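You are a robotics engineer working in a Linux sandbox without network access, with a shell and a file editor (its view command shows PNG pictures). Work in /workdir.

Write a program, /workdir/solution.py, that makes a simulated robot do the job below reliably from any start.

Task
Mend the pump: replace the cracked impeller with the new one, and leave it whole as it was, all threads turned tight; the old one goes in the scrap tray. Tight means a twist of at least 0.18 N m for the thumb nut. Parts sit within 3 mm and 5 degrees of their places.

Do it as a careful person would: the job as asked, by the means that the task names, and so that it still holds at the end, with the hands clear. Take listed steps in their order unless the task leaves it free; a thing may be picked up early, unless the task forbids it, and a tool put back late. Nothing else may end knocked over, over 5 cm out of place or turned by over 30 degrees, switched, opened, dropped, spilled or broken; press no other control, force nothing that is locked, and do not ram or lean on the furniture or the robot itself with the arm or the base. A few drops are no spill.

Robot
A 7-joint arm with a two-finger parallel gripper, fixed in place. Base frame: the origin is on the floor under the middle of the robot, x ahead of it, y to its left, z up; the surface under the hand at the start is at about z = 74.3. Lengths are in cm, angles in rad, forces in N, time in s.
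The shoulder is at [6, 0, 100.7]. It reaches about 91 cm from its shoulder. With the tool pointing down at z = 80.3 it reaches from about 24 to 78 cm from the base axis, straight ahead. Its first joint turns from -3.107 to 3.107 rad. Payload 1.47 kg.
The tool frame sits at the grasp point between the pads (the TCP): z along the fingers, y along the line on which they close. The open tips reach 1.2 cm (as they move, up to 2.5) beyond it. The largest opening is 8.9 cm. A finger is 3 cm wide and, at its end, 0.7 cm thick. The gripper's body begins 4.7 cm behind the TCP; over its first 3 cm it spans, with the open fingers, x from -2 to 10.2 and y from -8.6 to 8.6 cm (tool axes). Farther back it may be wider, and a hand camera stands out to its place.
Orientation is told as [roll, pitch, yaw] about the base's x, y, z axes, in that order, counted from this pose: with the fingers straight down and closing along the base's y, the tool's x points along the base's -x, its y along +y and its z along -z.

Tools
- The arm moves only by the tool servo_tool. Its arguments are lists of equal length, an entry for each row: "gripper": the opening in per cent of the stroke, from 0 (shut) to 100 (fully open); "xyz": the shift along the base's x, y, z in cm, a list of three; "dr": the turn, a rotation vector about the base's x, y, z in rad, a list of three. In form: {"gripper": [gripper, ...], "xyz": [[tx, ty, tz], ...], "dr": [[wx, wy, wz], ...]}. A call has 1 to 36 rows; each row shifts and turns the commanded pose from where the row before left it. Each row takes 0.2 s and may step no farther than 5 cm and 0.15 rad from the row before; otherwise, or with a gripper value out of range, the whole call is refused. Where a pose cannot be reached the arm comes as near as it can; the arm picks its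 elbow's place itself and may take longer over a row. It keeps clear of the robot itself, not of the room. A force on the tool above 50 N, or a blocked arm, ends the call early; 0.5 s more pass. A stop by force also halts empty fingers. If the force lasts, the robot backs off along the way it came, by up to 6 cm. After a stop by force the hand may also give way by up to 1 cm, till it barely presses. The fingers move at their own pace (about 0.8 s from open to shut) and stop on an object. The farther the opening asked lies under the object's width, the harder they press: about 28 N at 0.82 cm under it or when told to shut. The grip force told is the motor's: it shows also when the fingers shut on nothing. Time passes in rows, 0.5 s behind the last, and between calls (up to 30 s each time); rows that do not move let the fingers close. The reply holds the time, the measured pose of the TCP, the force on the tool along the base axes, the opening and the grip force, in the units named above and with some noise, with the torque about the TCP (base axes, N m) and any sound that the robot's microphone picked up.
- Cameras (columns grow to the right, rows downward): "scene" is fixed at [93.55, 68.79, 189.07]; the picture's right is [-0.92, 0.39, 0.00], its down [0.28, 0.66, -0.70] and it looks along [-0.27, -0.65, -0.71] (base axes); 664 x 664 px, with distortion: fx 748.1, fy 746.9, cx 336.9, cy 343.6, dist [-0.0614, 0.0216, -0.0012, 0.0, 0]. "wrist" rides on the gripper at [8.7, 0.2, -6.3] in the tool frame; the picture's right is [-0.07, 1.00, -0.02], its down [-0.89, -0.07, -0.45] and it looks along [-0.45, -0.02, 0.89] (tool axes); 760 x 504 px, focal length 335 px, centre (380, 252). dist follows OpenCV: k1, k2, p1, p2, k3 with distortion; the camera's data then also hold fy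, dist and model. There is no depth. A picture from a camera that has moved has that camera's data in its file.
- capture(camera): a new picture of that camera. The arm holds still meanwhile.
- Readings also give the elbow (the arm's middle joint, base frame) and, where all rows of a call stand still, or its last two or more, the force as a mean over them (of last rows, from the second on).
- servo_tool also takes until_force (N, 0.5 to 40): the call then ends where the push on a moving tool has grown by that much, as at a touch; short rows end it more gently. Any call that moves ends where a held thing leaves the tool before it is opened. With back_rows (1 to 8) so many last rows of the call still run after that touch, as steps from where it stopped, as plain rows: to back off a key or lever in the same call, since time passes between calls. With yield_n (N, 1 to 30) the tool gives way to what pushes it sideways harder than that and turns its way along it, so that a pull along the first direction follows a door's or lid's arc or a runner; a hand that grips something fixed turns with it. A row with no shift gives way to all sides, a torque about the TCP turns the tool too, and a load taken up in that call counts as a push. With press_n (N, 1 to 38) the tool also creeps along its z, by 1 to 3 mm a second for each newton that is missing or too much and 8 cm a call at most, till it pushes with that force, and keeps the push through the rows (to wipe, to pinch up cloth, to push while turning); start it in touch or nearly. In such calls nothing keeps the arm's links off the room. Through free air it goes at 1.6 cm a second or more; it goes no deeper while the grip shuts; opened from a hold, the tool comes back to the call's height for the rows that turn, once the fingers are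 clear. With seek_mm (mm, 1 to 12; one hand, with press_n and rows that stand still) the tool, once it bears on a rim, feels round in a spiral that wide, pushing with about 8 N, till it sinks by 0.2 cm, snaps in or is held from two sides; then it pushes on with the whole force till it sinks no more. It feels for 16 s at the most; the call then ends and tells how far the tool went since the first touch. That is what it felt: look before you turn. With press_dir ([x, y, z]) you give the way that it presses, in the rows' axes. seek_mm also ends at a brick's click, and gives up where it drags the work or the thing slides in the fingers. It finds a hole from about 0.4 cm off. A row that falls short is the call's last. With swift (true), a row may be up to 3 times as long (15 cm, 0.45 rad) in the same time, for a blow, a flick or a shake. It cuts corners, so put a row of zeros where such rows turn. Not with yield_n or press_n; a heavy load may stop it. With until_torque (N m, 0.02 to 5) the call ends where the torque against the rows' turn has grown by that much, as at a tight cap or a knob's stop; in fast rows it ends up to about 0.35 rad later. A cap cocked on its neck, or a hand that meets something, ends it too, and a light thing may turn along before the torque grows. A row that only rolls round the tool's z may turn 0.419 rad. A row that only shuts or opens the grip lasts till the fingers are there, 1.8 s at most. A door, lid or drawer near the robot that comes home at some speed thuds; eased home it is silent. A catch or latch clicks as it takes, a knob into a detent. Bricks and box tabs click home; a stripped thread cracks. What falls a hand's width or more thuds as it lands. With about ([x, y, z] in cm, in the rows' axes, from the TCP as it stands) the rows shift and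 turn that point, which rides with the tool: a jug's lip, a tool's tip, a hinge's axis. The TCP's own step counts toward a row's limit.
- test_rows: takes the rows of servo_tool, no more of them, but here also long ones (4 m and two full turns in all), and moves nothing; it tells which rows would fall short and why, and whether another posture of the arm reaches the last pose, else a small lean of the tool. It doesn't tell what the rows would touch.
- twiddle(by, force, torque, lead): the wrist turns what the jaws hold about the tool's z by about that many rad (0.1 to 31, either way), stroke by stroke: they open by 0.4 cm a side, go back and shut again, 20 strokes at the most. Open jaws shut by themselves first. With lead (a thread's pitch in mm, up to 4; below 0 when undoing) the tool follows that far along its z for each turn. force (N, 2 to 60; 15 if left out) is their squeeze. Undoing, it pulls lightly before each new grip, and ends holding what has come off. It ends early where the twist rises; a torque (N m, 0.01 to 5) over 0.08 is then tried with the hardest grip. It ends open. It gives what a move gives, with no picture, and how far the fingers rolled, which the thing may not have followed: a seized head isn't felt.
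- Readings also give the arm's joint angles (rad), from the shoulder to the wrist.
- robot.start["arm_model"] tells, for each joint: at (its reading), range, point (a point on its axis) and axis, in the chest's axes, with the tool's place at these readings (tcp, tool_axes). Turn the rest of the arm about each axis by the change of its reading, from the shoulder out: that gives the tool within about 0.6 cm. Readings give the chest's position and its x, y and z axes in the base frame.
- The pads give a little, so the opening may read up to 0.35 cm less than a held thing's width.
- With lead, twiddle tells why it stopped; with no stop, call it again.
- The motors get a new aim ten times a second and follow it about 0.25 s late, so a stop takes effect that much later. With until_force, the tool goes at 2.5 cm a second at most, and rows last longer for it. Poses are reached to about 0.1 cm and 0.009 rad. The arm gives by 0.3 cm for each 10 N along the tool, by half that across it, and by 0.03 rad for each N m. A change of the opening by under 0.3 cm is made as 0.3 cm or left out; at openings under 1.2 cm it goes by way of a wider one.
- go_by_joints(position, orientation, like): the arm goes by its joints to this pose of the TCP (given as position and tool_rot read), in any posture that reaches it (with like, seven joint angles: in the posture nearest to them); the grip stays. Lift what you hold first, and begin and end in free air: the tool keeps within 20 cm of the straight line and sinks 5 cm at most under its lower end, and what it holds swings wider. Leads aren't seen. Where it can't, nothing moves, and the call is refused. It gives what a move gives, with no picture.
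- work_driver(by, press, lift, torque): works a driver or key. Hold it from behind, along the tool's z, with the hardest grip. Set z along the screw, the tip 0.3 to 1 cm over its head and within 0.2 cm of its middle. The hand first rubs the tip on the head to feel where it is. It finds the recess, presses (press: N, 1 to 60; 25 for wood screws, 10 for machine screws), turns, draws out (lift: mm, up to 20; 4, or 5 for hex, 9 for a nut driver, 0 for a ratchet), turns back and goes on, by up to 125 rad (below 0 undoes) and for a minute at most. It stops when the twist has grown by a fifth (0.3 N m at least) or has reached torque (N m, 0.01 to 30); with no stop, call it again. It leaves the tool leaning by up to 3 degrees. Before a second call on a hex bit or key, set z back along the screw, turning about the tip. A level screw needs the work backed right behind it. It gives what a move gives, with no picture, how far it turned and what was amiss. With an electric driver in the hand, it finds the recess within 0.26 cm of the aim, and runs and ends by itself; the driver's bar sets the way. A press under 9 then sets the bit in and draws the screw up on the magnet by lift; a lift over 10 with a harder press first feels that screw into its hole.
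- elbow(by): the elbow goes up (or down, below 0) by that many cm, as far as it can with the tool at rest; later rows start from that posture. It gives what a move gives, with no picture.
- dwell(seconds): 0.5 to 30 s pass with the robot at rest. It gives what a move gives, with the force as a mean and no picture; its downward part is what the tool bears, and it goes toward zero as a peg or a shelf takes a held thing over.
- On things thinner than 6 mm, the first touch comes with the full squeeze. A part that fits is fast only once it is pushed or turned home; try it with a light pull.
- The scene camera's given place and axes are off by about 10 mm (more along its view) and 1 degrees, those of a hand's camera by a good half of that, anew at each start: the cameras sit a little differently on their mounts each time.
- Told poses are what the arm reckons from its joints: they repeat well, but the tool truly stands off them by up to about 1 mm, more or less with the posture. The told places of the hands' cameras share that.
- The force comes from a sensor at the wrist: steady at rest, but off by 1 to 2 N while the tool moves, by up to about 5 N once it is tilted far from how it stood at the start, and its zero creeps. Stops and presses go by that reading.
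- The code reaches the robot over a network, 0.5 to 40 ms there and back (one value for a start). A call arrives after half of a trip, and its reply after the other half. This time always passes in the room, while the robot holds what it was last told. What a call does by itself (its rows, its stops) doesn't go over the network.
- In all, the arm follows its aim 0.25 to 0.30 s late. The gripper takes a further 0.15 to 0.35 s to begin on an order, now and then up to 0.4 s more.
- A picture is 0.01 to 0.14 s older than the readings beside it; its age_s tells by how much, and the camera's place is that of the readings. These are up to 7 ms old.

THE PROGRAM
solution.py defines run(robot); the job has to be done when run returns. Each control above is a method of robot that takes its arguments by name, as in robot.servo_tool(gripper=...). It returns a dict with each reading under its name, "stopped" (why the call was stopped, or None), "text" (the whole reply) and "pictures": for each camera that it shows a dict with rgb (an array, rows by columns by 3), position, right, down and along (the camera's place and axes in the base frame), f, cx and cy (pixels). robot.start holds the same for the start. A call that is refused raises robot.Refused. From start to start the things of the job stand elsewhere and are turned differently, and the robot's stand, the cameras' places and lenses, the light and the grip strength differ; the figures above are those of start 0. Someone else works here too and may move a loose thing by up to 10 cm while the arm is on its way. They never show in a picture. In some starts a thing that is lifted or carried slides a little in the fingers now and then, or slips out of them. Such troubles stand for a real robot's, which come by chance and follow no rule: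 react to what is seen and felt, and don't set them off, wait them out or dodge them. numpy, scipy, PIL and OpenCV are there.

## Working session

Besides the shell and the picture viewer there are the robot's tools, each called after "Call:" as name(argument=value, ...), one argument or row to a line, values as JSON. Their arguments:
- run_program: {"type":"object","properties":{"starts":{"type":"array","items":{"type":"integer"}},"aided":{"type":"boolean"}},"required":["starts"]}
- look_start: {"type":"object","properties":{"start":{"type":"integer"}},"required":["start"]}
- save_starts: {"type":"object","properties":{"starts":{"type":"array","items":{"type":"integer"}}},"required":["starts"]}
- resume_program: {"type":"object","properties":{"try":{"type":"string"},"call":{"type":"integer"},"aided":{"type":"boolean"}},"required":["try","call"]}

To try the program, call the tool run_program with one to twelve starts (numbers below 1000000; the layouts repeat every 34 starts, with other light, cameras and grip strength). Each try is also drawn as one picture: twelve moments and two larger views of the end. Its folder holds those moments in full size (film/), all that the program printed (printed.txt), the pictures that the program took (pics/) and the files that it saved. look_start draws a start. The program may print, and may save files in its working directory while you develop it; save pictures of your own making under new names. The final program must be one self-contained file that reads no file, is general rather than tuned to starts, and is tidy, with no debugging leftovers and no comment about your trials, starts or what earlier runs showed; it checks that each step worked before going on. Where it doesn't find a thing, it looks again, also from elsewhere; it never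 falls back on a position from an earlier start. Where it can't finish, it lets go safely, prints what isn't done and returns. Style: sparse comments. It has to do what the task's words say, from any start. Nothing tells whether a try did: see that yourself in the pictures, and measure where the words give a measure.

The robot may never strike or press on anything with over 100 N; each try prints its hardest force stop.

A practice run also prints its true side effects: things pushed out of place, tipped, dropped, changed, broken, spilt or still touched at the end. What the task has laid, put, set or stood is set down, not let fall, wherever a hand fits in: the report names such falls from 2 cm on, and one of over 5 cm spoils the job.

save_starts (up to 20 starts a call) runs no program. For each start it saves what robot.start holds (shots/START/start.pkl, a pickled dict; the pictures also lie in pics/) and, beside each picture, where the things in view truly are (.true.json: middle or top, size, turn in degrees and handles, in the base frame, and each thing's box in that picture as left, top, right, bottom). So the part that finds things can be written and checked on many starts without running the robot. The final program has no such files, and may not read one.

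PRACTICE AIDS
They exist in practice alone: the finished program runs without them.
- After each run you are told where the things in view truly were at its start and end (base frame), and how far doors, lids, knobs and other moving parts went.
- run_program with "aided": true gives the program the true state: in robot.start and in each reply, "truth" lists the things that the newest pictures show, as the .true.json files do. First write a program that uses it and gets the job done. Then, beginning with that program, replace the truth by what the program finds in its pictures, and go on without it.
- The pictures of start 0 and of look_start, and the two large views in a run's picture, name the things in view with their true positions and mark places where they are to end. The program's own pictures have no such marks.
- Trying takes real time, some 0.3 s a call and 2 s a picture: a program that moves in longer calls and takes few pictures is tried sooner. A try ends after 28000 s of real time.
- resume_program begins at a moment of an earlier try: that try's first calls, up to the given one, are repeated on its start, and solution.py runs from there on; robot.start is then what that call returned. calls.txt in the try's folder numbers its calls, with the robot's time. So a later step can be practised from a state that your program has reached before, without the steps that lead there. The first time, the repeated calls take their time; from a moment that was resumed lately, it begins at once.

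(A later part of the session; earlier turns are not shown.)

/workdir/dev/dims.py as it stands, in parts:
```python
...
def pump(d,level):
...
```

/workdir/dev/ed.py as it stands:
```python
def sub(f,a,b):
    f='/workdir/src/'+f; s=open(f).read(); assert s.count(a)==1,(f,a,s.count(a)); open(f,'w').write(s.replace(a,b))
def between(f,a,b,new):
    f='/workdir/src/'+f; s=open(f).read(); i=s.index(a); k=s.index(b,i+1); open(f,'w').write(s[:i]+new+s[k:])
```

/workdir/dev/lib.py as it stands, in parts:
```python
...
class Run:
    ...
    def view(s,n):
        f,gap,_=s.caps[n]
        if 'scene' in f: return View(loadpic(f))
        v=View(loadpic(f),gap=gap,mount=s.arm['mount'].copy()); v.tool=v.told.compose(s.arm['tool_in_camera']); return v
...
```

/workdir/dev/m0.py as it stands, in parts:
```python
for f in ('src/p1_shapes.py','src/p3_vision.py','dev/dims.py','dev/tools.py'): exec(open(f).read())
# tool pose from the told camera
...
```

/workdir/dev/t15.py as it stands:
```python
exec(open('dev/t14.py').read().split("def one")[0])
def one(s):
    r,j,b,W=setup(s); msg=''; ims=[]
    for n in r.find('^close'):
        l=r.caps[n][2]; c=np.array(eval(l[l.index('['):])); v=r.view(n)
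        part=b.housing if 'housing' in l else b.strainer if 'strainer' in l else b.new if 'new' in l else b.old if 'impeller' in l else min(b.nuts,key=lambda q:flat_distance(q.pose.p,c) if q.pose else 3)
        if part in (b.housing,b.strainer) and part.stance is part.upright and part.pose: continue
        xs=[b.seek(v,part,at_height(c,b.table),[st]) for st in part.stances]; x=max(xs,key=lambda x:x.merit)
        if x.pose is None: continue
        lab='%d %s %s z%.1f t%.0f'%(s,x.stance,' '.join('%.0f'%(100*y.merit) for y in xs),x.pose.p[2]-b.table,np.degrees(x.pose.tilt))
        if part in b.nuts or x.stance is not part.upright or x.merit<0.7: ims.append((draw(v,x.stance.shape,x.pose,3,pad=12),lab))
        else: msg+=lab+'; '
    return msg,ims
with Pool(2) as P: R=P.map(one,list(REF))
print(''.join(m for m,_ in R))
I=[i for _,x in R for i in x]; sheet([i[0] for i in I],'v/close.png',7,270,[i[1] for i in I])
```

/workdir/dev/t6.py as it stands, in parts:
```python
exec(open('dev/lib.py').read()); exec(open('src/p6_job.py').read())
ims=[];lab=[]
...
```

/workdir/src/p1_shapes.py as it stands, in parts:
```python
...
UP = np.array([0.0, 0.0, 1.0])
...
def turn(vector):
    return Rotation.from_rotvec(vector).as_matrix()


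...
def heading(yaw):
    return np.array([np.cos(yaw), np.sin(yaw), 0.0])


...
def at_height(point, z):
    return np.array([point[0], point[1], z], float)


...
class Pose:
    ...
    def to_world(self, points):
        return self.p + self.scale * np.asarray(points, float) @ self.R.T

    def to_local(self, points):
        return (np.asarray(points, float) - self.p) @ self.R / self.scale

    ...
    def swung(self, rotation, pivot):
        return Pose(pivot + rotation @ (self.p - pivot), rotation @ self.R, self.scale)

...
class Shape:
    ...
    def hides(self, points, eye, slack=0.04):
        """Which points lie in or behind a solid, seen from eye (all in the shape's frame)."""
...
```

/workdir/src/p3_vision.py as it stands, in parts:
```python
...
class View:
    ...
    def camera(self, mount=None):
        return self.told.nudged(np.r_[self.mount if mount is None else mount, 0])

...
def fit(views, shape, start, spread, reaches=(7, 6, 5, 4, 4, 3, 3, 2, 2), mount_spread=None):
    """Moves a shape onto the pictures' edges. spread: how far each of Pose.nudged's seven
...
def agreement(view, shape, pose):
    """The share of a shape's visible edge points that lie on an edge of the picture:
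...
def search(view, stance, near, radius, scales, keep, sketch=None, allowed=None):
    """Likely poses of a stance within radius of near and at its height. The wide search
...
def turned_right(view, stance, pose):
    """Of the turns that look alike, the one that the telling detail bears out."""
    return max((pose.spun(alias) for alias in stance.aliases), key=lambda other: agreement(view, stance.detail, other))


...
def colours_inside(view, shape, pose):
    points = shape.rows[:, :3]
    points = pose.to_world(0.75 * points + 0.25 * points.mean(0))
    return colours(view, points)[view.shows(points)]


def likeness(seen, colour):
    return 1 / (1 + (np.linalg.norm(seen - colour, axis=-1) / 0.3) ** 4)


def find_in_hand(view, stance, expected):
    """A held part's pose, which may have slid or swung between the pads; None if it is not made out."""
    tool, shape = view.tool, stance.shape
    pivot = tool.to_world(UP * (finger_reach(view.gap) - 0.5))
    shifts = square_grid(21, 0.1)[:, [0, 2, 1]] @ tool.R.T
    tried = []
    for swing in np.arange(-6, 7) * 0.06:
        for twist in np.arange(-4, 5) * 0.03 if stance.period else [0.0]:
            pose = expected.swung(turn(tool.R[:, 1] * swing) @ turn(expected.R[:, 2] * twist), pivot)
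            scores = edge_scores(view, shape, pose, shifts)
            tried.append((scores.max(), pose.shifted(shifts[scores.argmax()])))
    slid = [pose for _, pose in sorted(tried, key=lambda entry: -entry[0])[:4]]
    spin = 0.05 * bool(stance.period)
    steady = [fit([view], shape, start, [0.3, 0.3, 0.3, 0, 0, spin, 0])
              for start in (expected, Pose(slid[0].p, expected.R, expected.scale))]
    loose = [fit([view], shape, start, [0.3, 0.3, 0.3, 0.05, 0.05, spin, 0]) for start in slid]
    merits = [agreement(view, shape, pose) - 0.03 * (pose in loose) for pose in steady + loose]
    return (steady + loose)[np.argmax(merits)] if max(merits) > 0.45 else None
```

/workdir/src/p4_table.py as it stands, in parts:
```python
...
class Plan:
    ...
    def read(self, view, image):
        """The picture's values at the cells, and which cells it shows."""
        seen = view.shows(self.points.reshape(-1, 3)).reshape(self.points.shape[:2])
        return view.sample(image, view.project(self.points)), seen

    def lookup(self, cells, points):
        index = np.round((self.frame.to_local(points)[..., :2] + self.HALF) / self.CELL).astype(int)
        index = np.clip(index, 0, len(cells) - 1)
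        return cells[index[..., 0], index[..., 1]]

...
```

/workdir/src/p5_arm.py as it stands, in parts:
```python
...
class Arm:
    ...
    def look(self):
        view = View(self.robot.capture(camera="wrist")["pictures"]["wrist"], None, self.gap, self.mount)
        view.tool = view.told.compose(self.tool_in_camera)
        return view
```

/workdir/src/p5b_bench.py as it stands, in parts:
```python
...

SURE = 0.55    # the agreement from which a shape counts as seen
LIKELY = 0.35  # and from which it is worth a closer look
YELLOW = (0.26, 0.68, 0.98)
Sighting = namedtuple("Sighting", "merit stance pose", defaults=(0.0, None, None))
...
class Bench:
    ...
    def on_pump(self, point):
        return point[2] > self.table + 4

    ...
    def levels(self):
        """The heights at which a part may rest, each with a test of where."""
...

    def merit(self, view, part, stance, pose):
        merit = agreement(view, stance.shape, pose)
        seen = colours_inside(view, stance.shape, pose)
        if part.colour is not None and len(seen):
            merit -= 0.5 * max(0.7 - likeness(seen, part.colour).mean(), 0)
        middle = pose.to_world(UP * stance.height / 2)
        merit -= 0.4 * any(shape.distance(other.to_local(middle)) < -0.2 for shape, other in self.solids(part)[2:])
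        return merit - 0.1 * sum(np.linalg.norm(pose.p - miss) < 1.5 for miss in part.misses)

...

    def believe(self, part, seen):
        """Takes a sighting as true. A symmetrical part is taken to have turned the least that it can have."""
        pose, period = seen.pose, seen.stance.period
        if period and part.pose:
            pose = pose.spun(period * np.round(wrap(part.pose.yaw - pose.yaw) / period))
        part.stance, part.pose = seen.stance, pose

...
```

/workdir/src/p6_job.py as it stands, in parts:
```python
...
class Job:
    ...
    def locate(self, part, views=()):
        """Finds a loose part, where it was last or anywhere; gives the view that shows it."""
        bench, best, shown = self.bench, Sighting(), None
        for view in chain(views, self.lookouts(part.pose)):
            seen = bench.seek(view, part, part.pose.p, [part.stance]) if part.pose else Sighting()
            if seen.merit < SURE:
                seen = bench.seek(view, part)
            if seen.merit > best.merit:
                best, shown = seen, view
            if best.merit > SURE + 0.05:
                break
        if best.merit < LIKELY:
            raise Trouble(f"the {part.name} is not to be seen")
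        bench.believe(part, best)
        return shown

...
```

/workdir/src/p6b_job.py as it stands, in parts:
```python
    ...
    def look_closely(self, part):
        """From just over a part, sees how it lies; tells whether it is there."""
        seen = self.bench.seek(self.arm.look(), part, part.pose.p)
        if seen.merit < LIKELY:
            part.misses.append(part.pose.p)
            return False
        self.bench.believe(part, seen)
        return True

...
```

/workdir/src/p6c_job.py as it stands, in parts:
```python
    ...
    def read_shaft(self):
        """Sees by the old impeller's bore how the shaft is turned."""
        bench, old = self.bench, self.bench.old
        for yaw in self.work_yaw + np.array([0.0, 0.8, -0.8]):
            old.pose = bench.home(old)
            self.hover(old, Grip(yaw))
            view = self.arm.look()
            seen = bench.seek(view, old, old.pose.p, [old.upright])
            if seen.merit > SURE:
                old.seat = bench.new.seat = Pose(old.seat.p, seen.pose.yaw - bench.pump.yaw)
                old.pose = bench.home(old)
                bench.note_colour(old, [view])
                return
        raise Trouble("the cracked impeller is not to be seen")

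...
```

View /workdir/v/close.png

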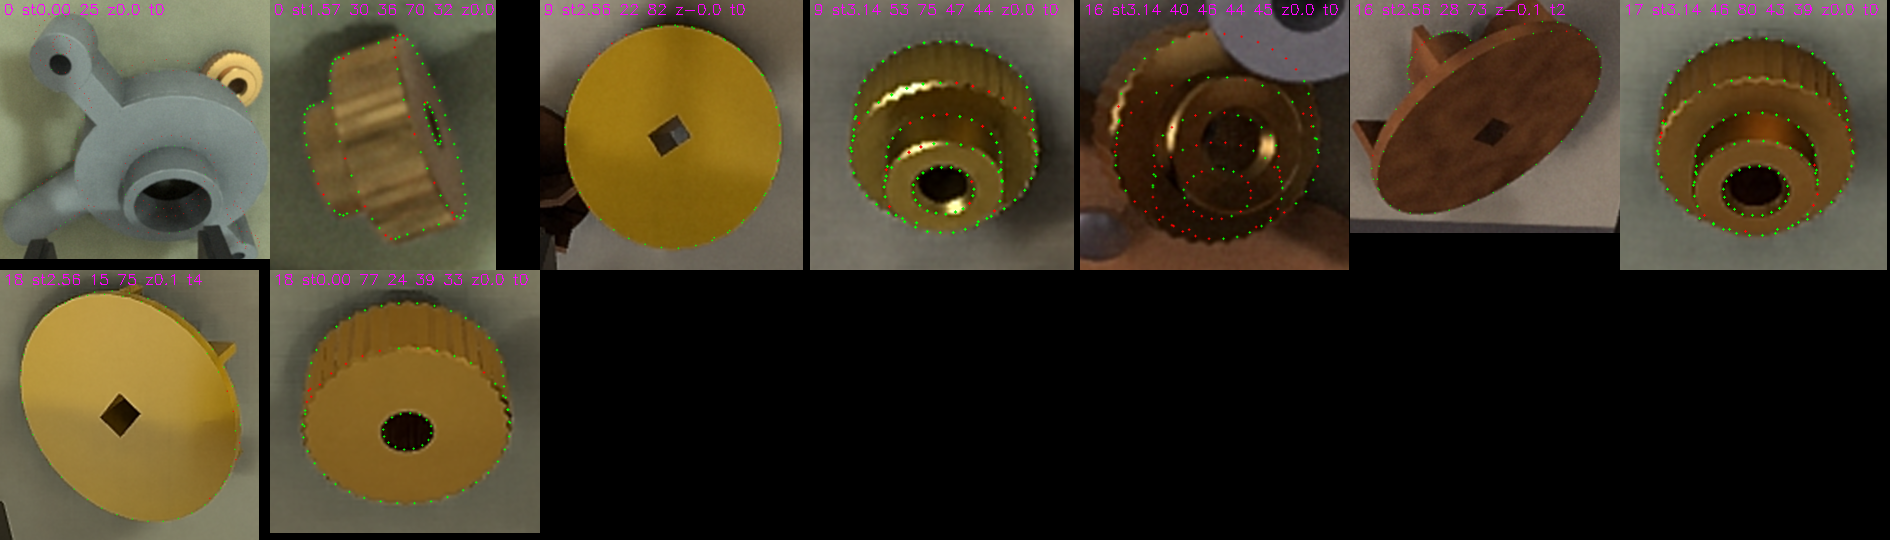

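```bash
cd /workdir; python - <<'PYEOF'
exec(open('/workdir/dev/ed.py').read())
between('p5b_bench.py',"    def merit(self","    def believe",'''    def sighting(self, view, part, stance, pose, doubt=0.0):
        merit = agreement(view, stance.shape, pose) - doubt
        seen = colours_inside(view, stance.shape, pose)
        if part.colour is not None and len(seen):
            merit -= 0.5 * max(0.7 - likeness(seen, part.colour).mean(), 0)
        for other in self.nuts + self.impellers:
            if other is not part and other.pose and other.upright.span >= part.upright.span:
                merit -= 0.4 * (np.linalg.norm(pose.p - other.pose.p) < other.upright.span + 0.3)
        return Sighting(merit - 0.1 * sum(np.linalg.norm(pose.p - miss) < 1.5 for miss in part.misses), stance, pose)

    def seek(self, view, part, nearby=False, stances=None):
        """The likeliest sighting of a part: close to where it was last, or else anywhere."""
        eye, solids = view.camera().p, self.solids(part)
        if nearby:
            places = [(at_height(part.pose.p, z), 2, where) for z, where in self.levels() if abs(z - part.pose.p[2]) < 1.3]
        else:
            places = [(at_height(self.pump.p, z), 9 if self.on_pump(z * UP) else 50, where) for z, where in self.levels()]
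        found = []
        for stance, (centre, radius, where) in product(stances or part.stances, places):
            def allowed(points):
                fine = where(points) & self.plan.lookup(self.tabletop, points)
                for shape, pose in solids:
                    fine[fine] = ~shape.hides(pose.to_local(points[fine]), pose.to_local(eye))
                return fine

            for pose in search(view, stance, centre, radius, (self.scale,), 8 if radius > 9 else 2, allowed=allowed):
                pose = fit([view], stance.shape, pose, [1, 1, 0.02, 0, 0, 0.2 * bool(stance.period), 0])
                found.append(self.sighting(view, part, stance, turned_right(view, stance, pose)))
        found.sort(key=lambda seen: -seen.merit)
        if not found or found[0].merit < SURE + 0.2:
            for _, stance, pose in found[:3] + [(0, part.stance, part.pose)] * nearby:
                found += self.leaning(view, part, stance, pose)
        return max(found, key=lambda seen: seen.merit, default=Sighting())

    def leaning(self, view, part, stance, level):
        """Sightings of a part that is propped up on something."""
        lean = min(0.7 / stance.span, 0.4)
        for tip in [np.zeros(3)] + [lean * heading(k * np.pi / 2) for k in range(4)]:
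            start = level.swung(turn(tip), level.to_world(UP * stance.height / 2))
            pose = fit([view], stance.shape, start, [1, 1, 0.4, 0.1, 0.1, 0.2 * bool(stance.period), 0])
            if pose.p[2] > self.table - 0.15 and abs(pose.p[2] - level.p[2]) < 1.3 and pose.tilt < 0.7:
                yield self.sighting(view, part, stance, pose, doubt=0.12)

''')
sub('p5b_bench.py',"SURE = 0.55    #","SURE = 0.5     #")
sub('p5b_bench.py',"LIKELY = 0.35","LIKELY = 0.33")
sub('p3_vision.py',"max(merits) > 0.45","max(merits) > 0.4")
sub('p6_job.py',"bench.seek(view, part, part.pose.p, [part.stance])","bench.seek(view, part, True, [part.stance])")
sub('p6_job.py',"best.merit > SURE + 0.05","best.merit > SURE + 0.1")
sub('p6b_job.py',"self.bench.seek(self.arm.look(), part, part.pose.p)","self.bench.seek(self.arm.look(), part, nearby=True)")
sub('p6c_job.py',"bench.seek(view, old, old.pose.p, [old.upright])","bench.seek(view, old, True, [old.upright])")
PYEOF
sed -i 's/xs=\[b.seek(v,part,at_height(c,b.table),\[st\])/part.pose=part.pose or (b.seek(W[-2],part).pose if part is b.housing else Pose(at_height(c,b.table),0.,b.scale)); xs=[b.seek(v,part,True,[st])/; s/list(REF))/(0,9,16))/' dev/t15.py; time python dev/t15.py; dev/build.sh dev/x1.py
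```

```text
0 st0.00 80 68 z0.0 t0; 0 st0.00 78 66 z-0.0 t0; 9 st0.00 85 75 z-0.0 t0; 16 st0.00 80 69 z-0.0 t0; 
real	0m22.529s
user	0m39.721s
sys	0m0.557s
```

View /workdir/v/close.png

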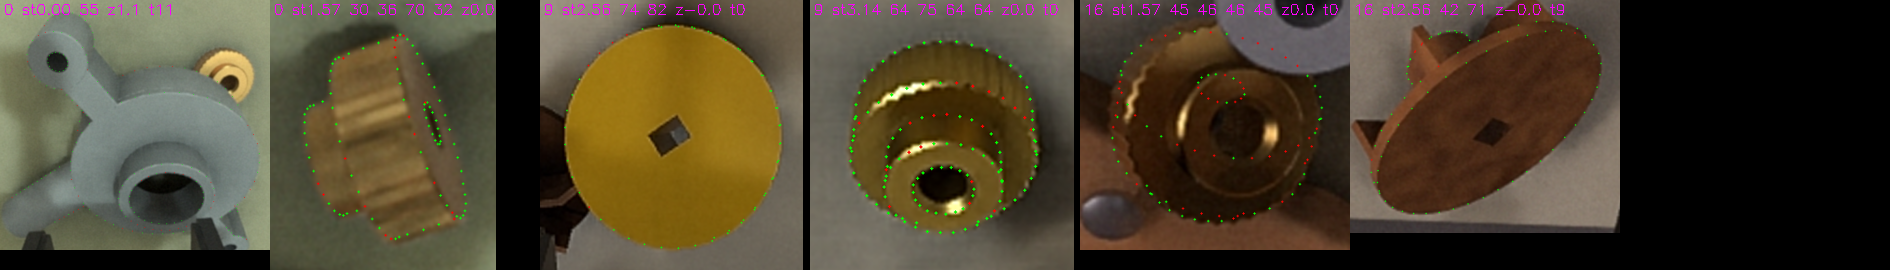

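Call:
run_program(
  starts=[0,11,13,15],
  aided=true,
)

```text
start 0: the program ran to its end; ended at 922 s after 506 calls; force stops 0; side effects: none; picture: runs/022_start0/film.png
truly, at the start (base frame, cm): new impeller middle [24.9, -33.9, 75.6], turned 53.0 degrees; pump housing middle [58.3, -28.2, 89.0], turned -133.0 degrees; pump strainer middle [60.0, -29.8, 90.9], turned -133.0 degrees; thumb nut middle [64.7, -24.9, 90.9], turned -133.0 degrees; thumb nut middle [55.4, -34.6, 90.9], turned -133.0 degrees; sump scrap top [41.4, -40.6, 74.7], turned -129.0 degrees; scrap tray middle [41.4, -40.6, 75.5], turned -129.0 degrees
truly, at the end (base frame, cm): pump housing middle [58.4, -28.2, 89.0], turned -134.0 degrees; pump strainer middle [60.0, -29.8, 90.9], turned -134.0 degrees; thumb nut middle [64.7, -24.9, 90.9], turned -57.0 degrees; thumb nut middle [55.4, -34.6, 90.9], turned -61.0 degrees; cracked impeller middle [41.1, -40.7, 76.0], turned -164.0 degrees; sump scrap top [41.4, -40.6, 74.7], turned -129.0 degrees; scrap tray middle [41.4, -40.6, 75.5], turned -129.0 degrees; leaflet middle [95.5, -24.8, 87.0], turned -143.0 degrees
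#169 step 4 the housing slipped from the fingers
The pump is mended, and the cracked impeller is in the scrap tray.

start 11: the program ran to its end; ended at 1072 s after 547 calls; force stops 0; side effects: none; picture: runs/022_start11/film.png
truly, at the start (base frame, cm): new impeller middle [39.0, -45.3, 74.7], turned 134.0 degrees; pump housing middle [53.6, -39.1, 86.7], turned -127.0 degrees; pump strainer middle [55.3, -40.3, 88.4], turned -127.0 degrees; thumb nut middle [58.9, -35.5, 88.3], turned -127.0 degrees; thumb nut middle [51.7, -45.1, 88.3], turned -127.0 degrees; sump scrap top [43.2, -61.0, 73.9], turned -125.0 degrees
truly, at the end (base frame, cm): pump housing middle [53.6, -39.1, 86.7], turned -127.0 degrees; pump strainer middle [55.4, -40.3, 88.4], turned -127.0 degrees; thumb nut middle [58.9, -35.5, 88.3], turned -164.0 degrees; thumb nut middle [51.7, -45.1, 88.3], turned -78.0 degrees; cracked impeller middle [43.4, -61.0, 75.1], turned -132.0 degrees; sump scrap top [43.2, -61.0, 73.9], turned -125.0 degrees; scrap tray middle [43.2, -61.0, 74.7], turned -125.0 degrees; leaflet middle [84.4, -32.8, 86.1], turned -115.0 degrees
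#68 step 1 the thumb nut slipped from the fingers
#268 step 7 the housing slipped from the fingers
#354 step 9 the thumb nut slipped from the fingers
The pump is mended, and the cracked impeller is in the scrap tray.

start 13: the program ran to its end; ended at 988 s after 529 calls; force stops 0; side effects: none; picture: runs/022_start13/film.png
truly, at the start (base frame, cm): new impeller middle [21.0, -47.9, 76.3], turned -78.0 degrees; pump housing middle [45.0, -38.8, 90.1], turned -138.0 degrees; pump strainer middle [46.7, -40.6, 92.1], turned -138.0 degrees; thumb nut middle [51.8, -36.0, 92.0], turned -138.0 degrees; thumb nut middle [41.5, -45.3, 92.0], turned -138.0 degrees; sump scrap top [36.1, -52.9, 76.1], turned 106.0 degrees; scrap tray middle [36.1, -52.9, 76.9], turned 106.0 degrees
truly, at the end (base frame, cm): pump housing middle [45.0, -38.9, 90.1], turned -138.0 degrees; pump strainer middle [46.6, -40.7, 92.1], turned -138.0 degrees; thumb nut middle [51.8, -36.0, 92.0], turned 24.0 degrees; thumb nut middle [41.5, -45.3, 92.0], turned 20.0 degrees; cracked impeller middle [35.8, -52.8, 77.4], turned 164.0 degrees; sump scrap top [36.1, -52.9, 76.1], turned 106.0 degrees; scrap tray middle [36.1, -52.9, 76.9], turned 106.0 degrees
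The pump is mended, and the cracked impeller is in the scrap tray.

start 15: the program ran to its end; ended at 978 s after 534 calls; force stops 0; side effects: none; picture: runs/022_start15/film.png
truly, at the start (base frame, cm): new impeller middle [44.5, -25.8, 74.8], turned 10.0 degrees; pump housing middle [60.6, -29.7, 87.9], turned -128.0 degrees; pump strainer middle [62.4, -31.1, 89.7], turned -128.0 degrees; thumb nut middle [66.4, -25.9, 89.6], turned -128.0 degrees; thumb nut middle [58.4, -36.3, 89.6], turned -128.0 degrees; sump scrap top [59.2, -54.1, 73.9], turned -163.0 degrees
truly, at the end (base frame, cm): pump housing middle [60.7, -29.6, 87.9], turned -128.0 degrees; pump strainer middle [62.5, -31.1, 89.7], turned -128.0 degrees; thumb nut middle [66.4, -25.9, 89.6], turned 57.0 degrees; thumb nut middle [58.4, -36.3, 89.6], turned 57.0 degrees; cracked impeller middle [58.9, -53.9, 75.2], turned -90.0 degrees; sump scrap top [59.2, -54.1, 73.9], turned -163.0 degrees; scrap tray middle [59.2, -54.1, 74.8], turned -163.0 degrees; leaflet middle [86.9, -32.1, 85.9], turned -130.0 degrees
The pump is mended, and the cracked impeller is in the scrap tray.
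```

```bash
cd /workdir; grep -v "^  #" runs/022_start11/log.txt | sed -E 's/ s [0-9.]+>/>/; s/thumb //; s/ impeller//' | grep -v -E "^< (hover|close_on|is_square|set_down).*= True|^> (locate|come_over)" | cut -c1-120
```

```text
=== STEP 0 find the pump, the new and the tray @ 0
> survey @ 0
< seek  new = 0.48 st2.56 <[79.49, -29.76, 73.49] yaw -92.1 tilt 0.0> (5.1s) 
< seek  new = 0.89 st0.00 <[39.01, -45.23, 73.48] yaw 134.1 tilt 0.0> (4.4s) 
< survey <[55.33, -40.25, 73.49] yaw -126.5 tilt 0.0> [ 0.185  0.113  0.703  0.003 -0.007  0.002] tray <[43.05, -61.02, 
=== STEP 1 take off the first nut @ 20
> unseat nutA @ 20
> park nutA @ 65
< choose_spot nutA [] = [[59.2, -18.23, 73.49], 0.93]  
!!! Mishap the nut slipped from the fingers
=== STEP 1 take off the first nut @ 68
< seek  nutA True [st0.00] = -0.35 st0.00 <[59.79, -20.67, 90.93] yaw 95.4 tilt 23.2>  
< seek  nutA = 0.90 st0.00 <[59.97, -20.13, 73.48] yaw 0.0 tilt 0.0> (7.9s) 
< choose_grip nutA [] = G(1.46,0.00,0.00)  
< seek  nutA = 0.79 st0.00 <[59.98, -20.16, 73.49] yaw 0.0 tilt 0.0>  
=== STEP 2 take off the second nut @ 74
> unseat nutB @ 74
> park nutB @ 119
< choose_spot nutB [] = [[53.61, -19.06, 73.49], 0.93]  
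< check_grip nutB = None  <[0.04, 0.02, -2.77] yaw -0.0 tilt 0.5>
=== STEP 3 take off the strainer @ 126
> unseat strainer @ 126
> park strainer @ 138
< choose_spot strainer [] = [[62.77, -13.41, 73.49], 2.5]  
< check_grip strainer = None  <[-0.0, 0.0, -3.1] yaw -179.9 tilt 0.0>
=== STEP 4 take off the housing @ 145
> unseat housing @ 145
> park housing @ 157
< choose_spot housing [] = [[44.86, -27.51, 73.49], 0.93]  
< check_grip housing = None  <[0.06, 0.02, -4.71] yaw 179.9 tilt 0.6>
=== STEP 5 put the cracked in the tray @ 164
> scrap cracked @ 164
< seek  cracked True [st0.00] = 0.73 st0.00 <[55.38, -40.16, 85.04] yaw 53.0 tilt 0.0>  
> unseat cracked @ 169
< check_grip cracked = None  <[-0.0, 0.01, -3.97] yaw -5.1 tilt 0.0>
< seek  cracked True [st0.00] = 0.79 st0.00 <[43.5, -60.87, 73.49] yaw 47.7 tilt 0.0>  
=== STEP 6 fit the new @ 198
< seek  new True [st0.00] = 0.85 st0.00 <[39.06, -45.24, 73.49] yaw 134.1 tilt 0.0>  
< choose_grip new [] = G(2.35,0.00,0.00)  
< seek  new = 0.82 st0.00 <[39.05, -45.22, 73.49] yaw 134.0 tilt 0.0>  
< can_turn new = False  
> insert new @ 212
< check_grip new = None  <[0.05, 0.01, -4.03] yaw -0.4 tilt 0.1>
< check_grip new = None  <[0.04, 0.02, -4.02] yaw -0.4 tilt 0.0>
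> press_home new 36 @ 232
=== STEP 7 fit the housing @ 253
< seek  housing True [st0.00] = 0.87 st0.00 <[44.91, -27.57, 73.48] yaw -126.6 tilt 0.0>  
< choose_grip housing [] = G(0.93,0.00,0.00)  
< seek  housing = 0.79 st0.00 <[44.91, -27.57, 73.51] yaw -126.7 tilt 0.0>  
< can_turn housing = False  
!!! Mishap the housing slipped from the fingers
=== STEP 7 fit the housing @ 268
< seek  housing True [st0.00] = 0.09 st0.00 <[45.5, -27.43, 76.64] yaw -128.7 tilt 12.4>  
< seek  housing = 0.86 st0.00 <[44.88, -28.15, 73.47] yaw -122.9 tilt 0.0> (3.5s) 
< choose_grip housing [] = G(1.00,0.00,0.00)  
< seek  housing = 0.80 st0.00 <[44.9, -28.16, 73.52] yaw -123.0 tilt 0.0>  
< can_turn housing = False  
> insert housing @ 279
< check_grip housing = None  <[-0.02, 0.02, -4.73] yaw 179.9 tilt 0.5>
< check_grip housing = None  <[-0.02, 0.02, -4.73] yaw 179.9 tilt 0.5>
> press_home housing 8 @ 291
=== STEP 8 fit the strainer @ 300
< seek  strainer True [st0.00] = 0.80 st0.00 <[62.69, -13.4, 73.49] yaw 143.1 tilt 0.0>  
< choose_grip strainer [] = G(2.50,0.00,0.00)  
< seek  strainer = 0.80 st0.00 <[62.74, -13.41, 73.54] yaw 143.3 tilt 0.0>  
< can_turn strainer = False  
> insert strainer @ 315
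< check_grip strainer = None  <[0.04, 0.01, -3.14] yaw -176.2 tilt 0.9>
< check_grip strainer = None  <[0.04, 0.01, -3.14] yaw -176.3 tilt 1.2>
> press_home strainer 8 @ 327
=== STEP 9 screw on the first nut @ 337
< seek  nutA True [st0.00] = 0.87 st0.00 <[60.03, -20.07, 73.48] yaw 0.0 tilt 0.0>  
< choose_grip nutA [] = G(1.46,0.00,0.00)  
< seek  nutA = 0.81 st0.00 <[59.99, -20.14, 73.49] yaw 0.0 tilt 0.0>  
< can_turn nutA = False  
> start_nut nutA @ 351
!!! Mishap the nut slipped from the fingers
=== STEP 9 screw on the first nut @ 354
< seek  nutA True [st0.00] = -0.01 st0.00 <[59.08, -33.26, 90.9] yaw -96.1 tilt 13.7>  
< seek  nutA = 0.34 st0.89 <[47.65, -40.01, 74.54] yaw 48.0 tilt 0.0> (14.4s) 
< seek  nutA True [st0.00] = -0.30 st0.00 <[59.15, -32.66, 91.56] yaw -94.2 tilt 27.2>  
< seek  nutA = 0.83 st3.14 <[75.02, -14.84, 73.49] yaw 0.0 tilt 0.0> (19.2s) 
< choose_grip nutA [] = G(6.69,0.00,0.00)  
< seek  nutA = 0.79 st3.14 <[74.98, -14.93, 73.49] yaw 0.0 tilt 0.0>  
< can_turn nutA = False  
< is_square nutA = False  
> park nutA @ 370
< choose_spot nutA [] = [[61.16, -12.22, 73.49], 1.6]  
< check_grip nutA = None  <[-0.01, 0.01, -2.67] yaw -0.0 tilt 0.0>
< seek  nutA True [st3.14] = 0.78 st3.14 <[61.24, -12.27, 73.48] yaw 0.0 tilt 0.0>  
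< choose_grip nutA [] = G(0.93,0.00,0.00)  
< seek  nutA = 0.78 st3.14 <[61.27, -12.29, 73.49] yaw 0.0 tilt 0.0>  
< can_turn nutA = True  
> turn_over nutA @ 384
< seek  nutA True [st1.57] = 0.76 st1.57 <[61.48, -12.1, 73.48] yaw 93.1 tilt 0.0>  
< choose_grip nutA [] = G(1.63,0.00,0.00)  
< seek  nutA = 0.75 st1.57 <[61.47, -12.05, 73.49] yaw 92.0 tilt 0.0>  
< can_turn nutA = True  
> turn_over nutA @ 402
< seek  nutA True [st0.00] = 0.91 st0.00 <[61.48, -12.61, 73.49] yaw 0.0 tilt 0.0>  
< choose_grip nutA [] = G(0.93,0.00,0.00)  
< seek  nutA = 0.79 st0.00 <[61.51, -12.61, 73.49] yaw 0.0 tilt 0.0>  
< can_turn nutA = False  
> start_nut nutA @ 425
< check_grip nutA = None  <[-0.08, 0.01, -2.71] yaw -0.0 tilt 0.9>
> run_down nutA @ 438
> press_home nutA 0 @ 460
=== STEP 10 screw on the second nut @ 463
< seek  nutB True [st0.00] = 0.89 st0.00 <[53.66, -19.05, 73.48] yaw 0.0 tilt 0.0>  
< choose_grip nutB [] = G(0.93,0.00,0.00)  
< seek  nutB = 0.80 st0.00 <[53.67, -19.05, 73.49] yaw 0.0 tilt 0.0>  
< can_turn nutB = False  
> start_nut nutB @ 475
< check_grip nutB = None  <[-0.05, 0.02, -2.66] yaw -0.0 tilt 2.3>
> run_down nutB @ 488
> press_home nutB 0 @ 511
=== STEP 11 tighten the first nut @ 514
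> tighten nutA @ 514
=== STEP 12 tighten the second nut @ 529
> tighten nutB @ 529
> withdraw @ 546
```

View /workdir/runs/022_start11/film.png

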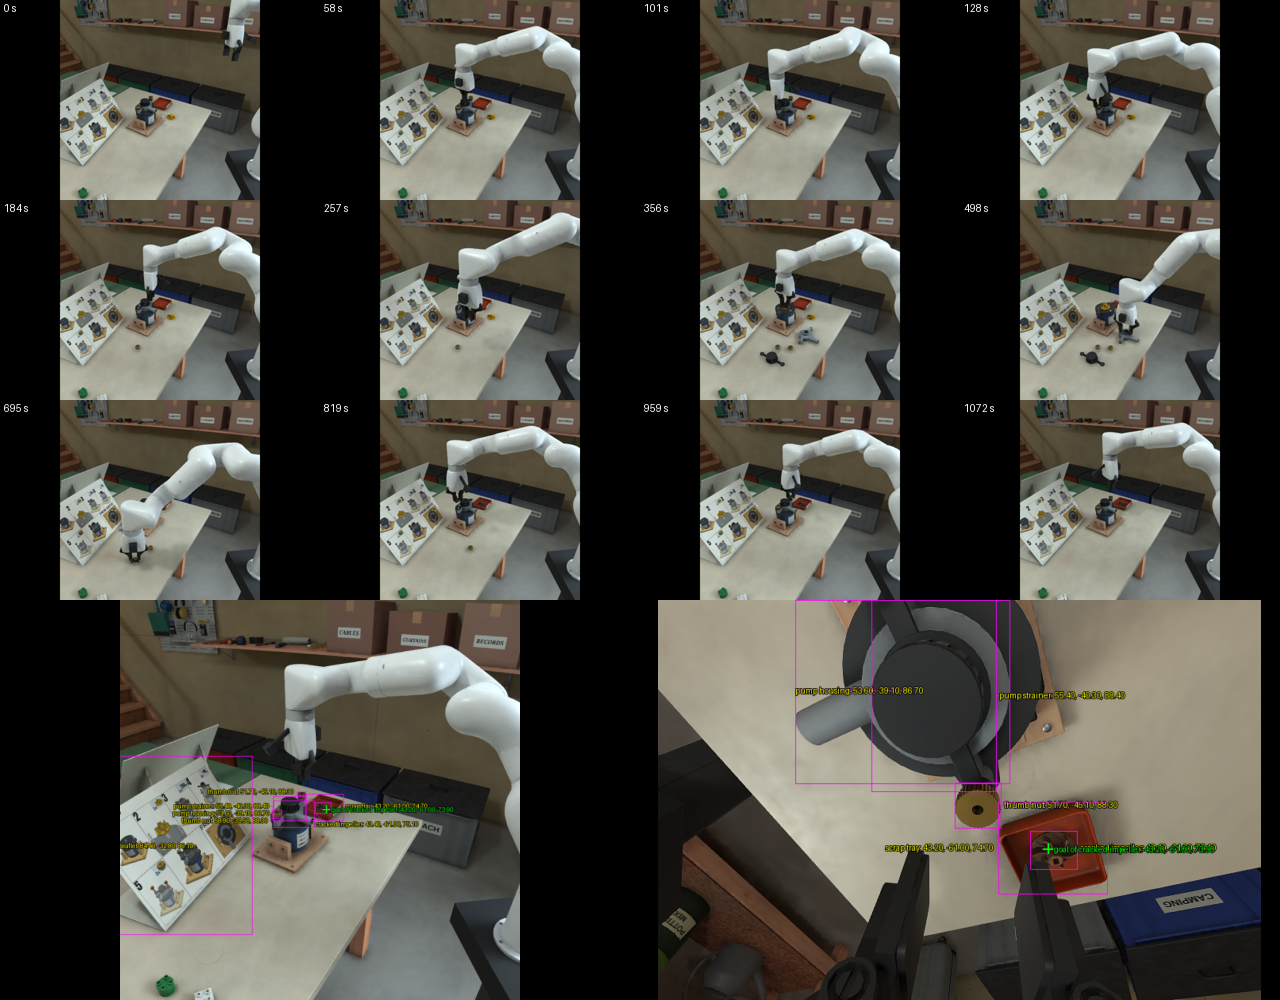

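Call:
run_program(
  starts=[1,7,19,20,21,22,23,24,26,27,28,29],
  aided=true,
)

```text
start 1: the program ran to its end; ended at 989 s after 522 calls; force stops 0; side effects: none; picture: runs/023_start1/film.png
truly, at the start (base frame, cm): new impeller middle [22.3, -37.0, 74.9], turned -13.0 degrees; pump housing middle [49.6, -23.8, 87.1], turned -121.0 degrees; pump strainer middle [51.4, -24.9, 88.8], turned -121.0 degrees; thumb nut middle [54.6, -19.7, 88.8], turned -121.0 degrees; thumb nut middle [48.2, -30.1, 88.8], turned -121.0 degrees; sump scrap top [38.6, -42.0, 74.1], turned -27.0 degrees; scrap tray middle [38.6, -42.0, 75.0], turned -27.0 degrees
truly, at the end (base frame, cm): pump housing middle [49.7, -23.8, 87.1], turned -122.0 degrees; pump strainer middle [51.5, -24.9, 88.8], turned -121.0 degrees; thumb nut middle [54.6, -19.7, 88.8], turned -73.0 degrees; thumb nut middle [48.2, -30.1, 88.8], turned -70.0 degrees; cracked impeller middle [38.5, -42.1, 75.3], turned -121.0 degrees; sump scrap top [38.6, -42.0, 74.1], turned -27.0 degrees; scrap tray middle [38.6, -42.0, 75.0], turned -27.0 degrees; leaflet middle [78.5, -20.7, 86.8], turned -113.0 degrees
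#87 step 1 the thumb nut slipped from the fingers
The pump is mended, and the cracked impeller is in the scrap tray.

start 7: the program ran to its end; ended at 1164 s after 587 calls; force stops 0; side effects: none; picture: runs/023_start7/film.png
truly, at the start (base frame, cm): new impeller middle [31.7, -38.4, 74.7], turned 54.0 degrees; pump housing middle [51.9, -43.6, 87.8], turned -132.0 degrees; pump strainer middle [53.6, -45.1, 89.6], turned -132.0 degrees; thumb nut middle [58.0, -40.2, 89.5], turned -132.0 degrees; thumb nut middle [49.2, -50.0, 89.5], turned -132.0 degrees; sump scrap top [36.8, -59.5, 73.7], turned 48.0 degrees
truly, at the end (base frame, cm): pump housing middle [51.8, -43.6, 87.8], turned -132.0 degrees; pump strainer middle [53.6, -45.2, 89.6], turned -132.0 degrees; thumb nut middle [58.0, -40.2, 89.6], turned 51.0 degrees; thumb nut middle [49.2, -50.0, 89.6], turned -79.0 degrees; cracked impeller middle [36.8, -59.4, 75.1], turned -131.0 degrees; sump scrap top [36.8, -59.5, 73.7], turned 48.0 degrees; scrap tray middle [36.8, -59.5, 74.6], turned 48.0 degrees; leaflet middle [80.1, -47.3, 86.5], turned -133.0 degrees
#127 step 2 the thumb nut slipped from the fingers
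#353 step 9 the thumb nut slipped from the fingers
The pump is mended, and the cracked impeller is in the scrap tray.

start 19: the program ran to its end; ended at 877 s after 478 calls; force stops 0; side effects: none; picture: runs/023_start19/film.png
truly, at the start (base frame, cm): new impeller middle [30.7, -38.9, 74.5], turned 128.0 degrees; pump housing middle [41.9, -41.2, 87.4], turned -137.0 degrees; pump strainer middle [43.4, -42.8, 89.2], turned -137.0 degrees; thumb nut middle [48.2, -38.4, 89.2], turned -137.0 degrees; thumb nut middle [38.6, -47.2, 89.2], turned -137.0 degrees; sump scrap top [32.1, -62.4, 73.5], turned -53.0 degrees
truly, at the end (base frame, cm): pump housing middle [41.8, -41.2, 87.4], turned -137.0 degrees; pump strainer middle [43.4, -42.8, 89.2], turned -137.0 degrees; thumb nut middle [48.2, -38.4, 89.2], turned 172.0 degrees; thumb nut middle [38.6, -47.2, 89.2], turned 177.0 degrees; cracked impeller middle [32.1, -62.4, 74.8], turned -137.0 degrees; sump scrap top [32.1, -62.4, 73.5], turned -53.0 degrees; scrap tray middle [32.1, -62.4, 74.4], turned -53.0 degrees; leaflet middle [71.6, -47.7, 86.1], turned -125.0 degrees
The pump is mended, and the cracked impeller is in the scrap tray.

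start 20: the program ran to its end; ended at 965 s after 506 calls; force stops 0; side effects: none; picture: runs/023_start20/film.png
truly, at the start (base frame, cm): new impeller middle [30.8, -27.2, 75.8], turned -9.0 degrees; pump housing middle [42.5, -38.0, 88.4], turned -140.0 degrees; pump strainer middle [43.9, -39.7, 90.2], turned -140.0 degrees; thumb nut middle [48.8, -35.7, 90.2], turned -140.0 degrees; thumb nut middle [39.0, -43.8, 90.2], turned -140.0 degrees; sump scrap top [28.7, -54.8, 74.9], turned -176.0 degrees; scrap tray middle [28.7, -54.8, 75.7], turned -176.0 degrees
truly, at the end (base frame, cm): pump housing middle [42.6, -38.1, 88.4], turned -140.0 degrees; pump strainer middle [43.9, -39.7, 90.2], turned -141.0 degrees; thumb nut middle [48.8, -35.7, 90.2], turned 66.0 degrees; thumb nut middle [39.0, -43.8, 90.2], turned 66.0 degrees; cracked impeller middle [28.7, -54.9, 76.1], turned -140.0 degrees; sump scrap top [28.7, -54.8, 74.9], turned -176.0 degrees; scrap tray middle [28.7, -54.8, 75.7], turned -176.0 degrees; leaflet middle [80.0, -40.1, 87.6], turned -132.0 degrees
The pump is mended, and the cracked impeller is in the scrap tray.

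start 21: the program ran to its end; ended at 1071 s after 547 calls; force stops 0; side effects: none; picture: runs/023_start21/film.png
truly, at the start (base frame, cm): new impeller middle [43.9, -30.5, 75.6], turned -61.0 degrees; pump housing middle [59.9, -26.3, 88.5], turned -130.0 degrees; pump strainer middle [61.6, -27.8, 90.4], turned -130.0 degrees; thumb nut middle [65.7, -22.8, 90.3], turned -130.0 degrees; thumb nut middle [57.5, -32.8, 90.3], turned -130.0 degrees; sump scrap top [51.0, -43.6, 74.7], turned -132.0 degrees
truly, at the end (base frame, cm): pump housing middle [59.9, -26.2, 88.5], turned -130.0 degrees; pump strainer middle [61.6, -27.8, 90.4], turned -129.0 degrees; thumb nut middle [65.7, -22.8, 90.3], turned -83.0 degrees; thumb nut middle [57.5, -32.8, 90.3], turned 156.0 degrees; cracked impeller middle [51.1, -43.6, 76.0], turned 170.0 degrees; sump scrap top [51.0, -43.6, 74.7], turned -132.0 degrees; scrap tray middle [51.0, -43.6, 75.6], turned -132.0 degrees; leaflet middle [90.8, -25.0, 86.6], turned -115.0 degrees
#156 step 4 the housing slipped from the fingers
#398 step 10 the thumb nut slipped from the fingers
The pump is mended, and the cracked impeller is in the scrap tray.

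start 22: the program ran to its end; ended at 917 s after 492 calls; force stops 0; side effects: none; picture: runs/023_start22/film.png
truly, at the start (base frame, cm): new impeller middle [19.6, -52.3, 75.8], turned -34.0 degrees; pump housing middle [45.1, -43.1, 89.0], turned -145.0 degrees; pump strainer middle [46.4, -45.0, 90.9], turned -145.0 degrees; thumb nut middle [51.9, -41.2, 90.8], turned -145.0 degrees; thumb nut middle [41.0, -48.8, 90.8], turned -145.0 degrees; sump scrap top [37.0, -63.9, 74.8], turned -133.0 degrees
truly, at the end (base frame, cm): pump housing middle [45.2, -43.1, 89.0], turned -145.0 degrees; pump strainer middle [46.5, -45.1, 90.9], turned -145.0 degrees; thumb nut middle [51.9, -41.2, 90.8], turned -63.0 degrees; thumb nut middle [41.0, -48.8, 90.8], turned -107.0 degrees; cracked impeller middle [37.0, -63.9, 76.1], turned -145.0 degrees; sump scrap top [37.0, -63.9, 74.8], turned -133.0 degrees; scrap tray middle [37.0, -63.9, 75.6], turned -133.0 degrees
The pump is mended, and the cracked impeller is in the scrap tray.

start 23: the program ran to its end; ended at 945 s after 517 calls; force stops 0; side effects: none; picture: runs/023_start23/film.png
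truly, at the start (base frame, cm): new impeller middle [32.8, -38.7, 75.6], turned -136.0 degrees; pump housing middle [45.0, -41.2, 88.8], turned -138.0 degrees; pump strainer middle [46.5, -42.9, 90.6], turned -138.0 degrees; thumb nut middle [51.5, -38.5, 90.6], turned -138.0 degrees; thumb nut middle [41.6, -47.3, 90.6], turned -138.0 degrees; sump scrap top [24.7, -50.6, 74.6], turned 19.0 degrees; scrap tray middle [24.7, -50.6, 75.5], turned 19.0 degrees
truly, at the end (base frame, cm): pump housing middle [45.0, -41.2, 88.8], turned -139.0 degrees; pump strainer middle [46.5, -42.9, 90.6], turned -139.0 degrees; thumb nut middle [51.5, -38.5, 90.6], turned 79.0 degrees; thumb nut middle [41.6, -47.3, 90.6], turned 69.0 degrees; cracked impeller middle [24.6, -50.6, 76.0], turned -143.0 degrees; sump scrap top [24.7, -50.6, 74.7], turned 19.0 degrees; scrap tray middle [24.7, -50.6, 75.5], turned 19.0 degrees; leaflet middle [74.9, -50.1, 86.5], turned -128.0 degrees
#181 step 3 the strainer slipped from the fingers
The pump is mended, and the cracked impeller is in the scrap tray.

start 24: the program ran to its end; ended at 961 s after 534 calls; force stops 0; side effects: none; picture: runs/023_start24/film.png
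truly, at the start (base frame, cm): new impeller middle [15.5, -53.5, 74.3], turned 76.0 degrees; pump housing middle [44.4, -52.4, 86.1], turned -148.0 degrees; pump strainer middle [45.5, -54.2, 87.8], turned -148.0 degrees; thumb nut middle [50.6, -51.0, 87.8], turned -148.0 degrees; thumb nut middle [40.5, -57.4, 87.8], turned -148.0 degrees; sump scrap top [29.6, -65.7, 73.4], turned -115.0 degrees
truly, at the end (base frame, cm): pump housing middle [44.5, -52.3, 86.1], turned -148.0 degrees; pump strainer middle [45.5, -54.2, 87.8], turned -148.0 degrees; thumb nut middle [50.6, -51.0, 87.8], turned 56.0 degrees; thumb nut middle [40.5, -57.4, 87.8], turned 60.0 degrees; cracked impeller middle [29.4, -65.8, 74.7], turned 152.0 degrees; sump scrap top [29.6, -65.7, 73.4], turned -115.0 degrees; scrap tray middle [29.6, -65.7, 74.3], turned -115.0 degrees; leaflet middle [77.6, -57.8, 86.3], turned -155.0 degrees
The pump is mended, and the cracked impeller is in the scrap tray.

start 26: the program ran to its end; ended at 872 s after 474 calls; force stops 0; side effects: none; picture: runs/023_start26/film.png
truly, at the start (base frame, cm): new impeller middle [50.4, -13.5, 75.9], turned 51.0 degrees; pump housing middle [57.7, -25.0, 88.8], turned -132.0 degrees; pump strainer middle [59.4, -26.5, 90.7], turned -132.0 degrees; thumb nut middle [63.7, -21.7, 90.6], turned -132.0 degrees; thumb nut middle [55.1, -31.4, 90.6], turned -132.0 degrees; sump scrap top [46.6, -40.0, 75.0], turned -98.0 degrees
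truly, at the end (base frame, cm): pump housing middle [57.6, -25.1, 88.8], turned -132.0 degrees; pump strainer middle [59.4, -26.6, 90.7], turned -132.0 degrees; thumb nut middle [63.7, -21.7, 90.6], turned 151.0 degrees; thumb nut middle [55.1, -31.4, 90.6], turned 147.0 degrees; cracked impeller middle [46.4, -40.3, 76.3], turned 168.0 degrees; sump scrap top [46.6, -40.0, 75.0], turned -98.0 degrees; scrap tray middle [46.6, -40.0, 75.8], turned -98.0 degrees
The pump is mended, and the cracked impeller is in the scrap tray.

start 27: the program ran to its end; ended at 929 s after 511 calls; force stops 0; side effects: none; picture: runs/023_start27/film.png
truly, at the start (base frame, cm): new impeller middle [32.9, -25.4, 75.1], turned -168.0 degrees; pump housing middle [48.6, -35.8, 87.3], turned -136.0 degrees; pump strainer middle [50.1, -37.4, 89.0], turned -136.0 degrees; thumb nut middle [54.4, -33.1, 89.0], turned -136.0 degrees; thumb nut middle [45.7, -41.6, 89.0], turned -136.0 degrees; sump scrap top [25.6, -48.7, 74.3], turned -172.0 degrees
truly, at the end (base frame, cm): pump housing middle [48.6, -35.9, 87.3], turned -136.0 degrees; pump strainer middle [50.0, -37.4, 89.0], turned -136.0 degrees; thumb nut middle [54.4, -33.1, 89.0], turned -61.0 degrees; thumb nut middle [45.7, -41.6, 89.0], turned -51.0 degrees; cracked impeller middle [25.3, -48.9, 75.5], turned -136.0 degrees; sump scrap top [25.6, -48.7, 74.3], turned -172.0 degrees; scrap tray middle [25.6, -48.7, 75.1], turned -172.0 degrees; leaflet middle [81.8, -41.9, 86.2], turned -149.0 degrees
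The pump is mended, and the cracked impeller is in the scrap tray.

start 28: the program ran to its end; ended at 812 s after 442 calls; force stops 0; side effects: none; picture: runs/023_start28/film.png
truly, at the start (base frame, cm): new impeller middle [22.4, -38.6, 75.5], turned 128.0 degrees; pump housing middle [41.3, -44.8, 88.7], turned -140.0 degrees; pump strainer middle [42.8, -46.6, 90.6], turned -140.0 degrees; thumb nut middle [47.9, -42.3, 90.5], turned -140.0 degrees; thumb nut middle [37.8, -50.8, 90.5], turned -140.0 degrees; sump scrap top [29.8, -63.3, 74.6], turned -138.0 degrees
truly, at the end (base frame, cm): pump housing middle [41.3, -44.9, 88.7], turned -140.0 degrees; pump strainer middle [42.9, -46.6, 90.6], turned -140.0 degrees; thumb nut middle [47.9, -42.3, 90.5], turned -50.0 degrees; thumb nut middle [37.8, -50.8, 90.5], turned -51.0 degrees; cracked impeller middle [29.9, -63.1, 75.9], turned -140.0 degrees; sump scrap top [29.8, -63.3, 74.6], turned -138.0 degrees; scrap tray middle [29.8, -63.3, 75.4], turned -138.0 degrees; leaflet middle [74.8, -54.1, 87.1], turned -133.0 degrees
The pump is mended, and the cracked impeller is in the scrap tray.

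start 29: the program ran to its end; ended at 946 s after 515 calls; force stops 0; side effects: none; picture: runs/023_start29/film.png
truly, at the start (base frame, cm): new impeller middle [23.3, -46.1, 75.4], turned 104.0 degrees; pump housing middle [51.0, -37.0, 88.8], turned -131.0 degrees; pump strainer middle [52.8, -38.5, 90.7], turned -131.0 degrees; thumb nut middle [57.2, -33.4, 90.6], turned -131.0 degrees; thumb nut middle [48.3, -43.6, 90.6], turned -131.0 degrees; sump scrap top [38.5, -58.7, 74.4], turned -154.0 degrees
truly, at the end (base frame, cm): pump housing middle [50.9, -36.9, 88.8], turned -131.0 degrees; pump strainer middle [52.7, -38.4, 90.7], turned -131.0 degrees; thumb nut middle [57.2, -33.4, 90.7], turned -93.0 degrees; thumb nut middle [48.3, -43.6, 90.7], turned -127.0 degrees; cracked impeller middle [38.3, -58.7, 75.8], turned -131.0 degrees; sump scrap top [38.5, -58.7, 74.4], turned -154.0 degrees; scrap tray middle [38.5, -58.7, 75.3], turned -154.0 degrees; leaflet middle [84.0, -34.8, 86.6], turned -114.0 degrees
The pump is mended, and the cracked impeller is in the scrap tray.
```

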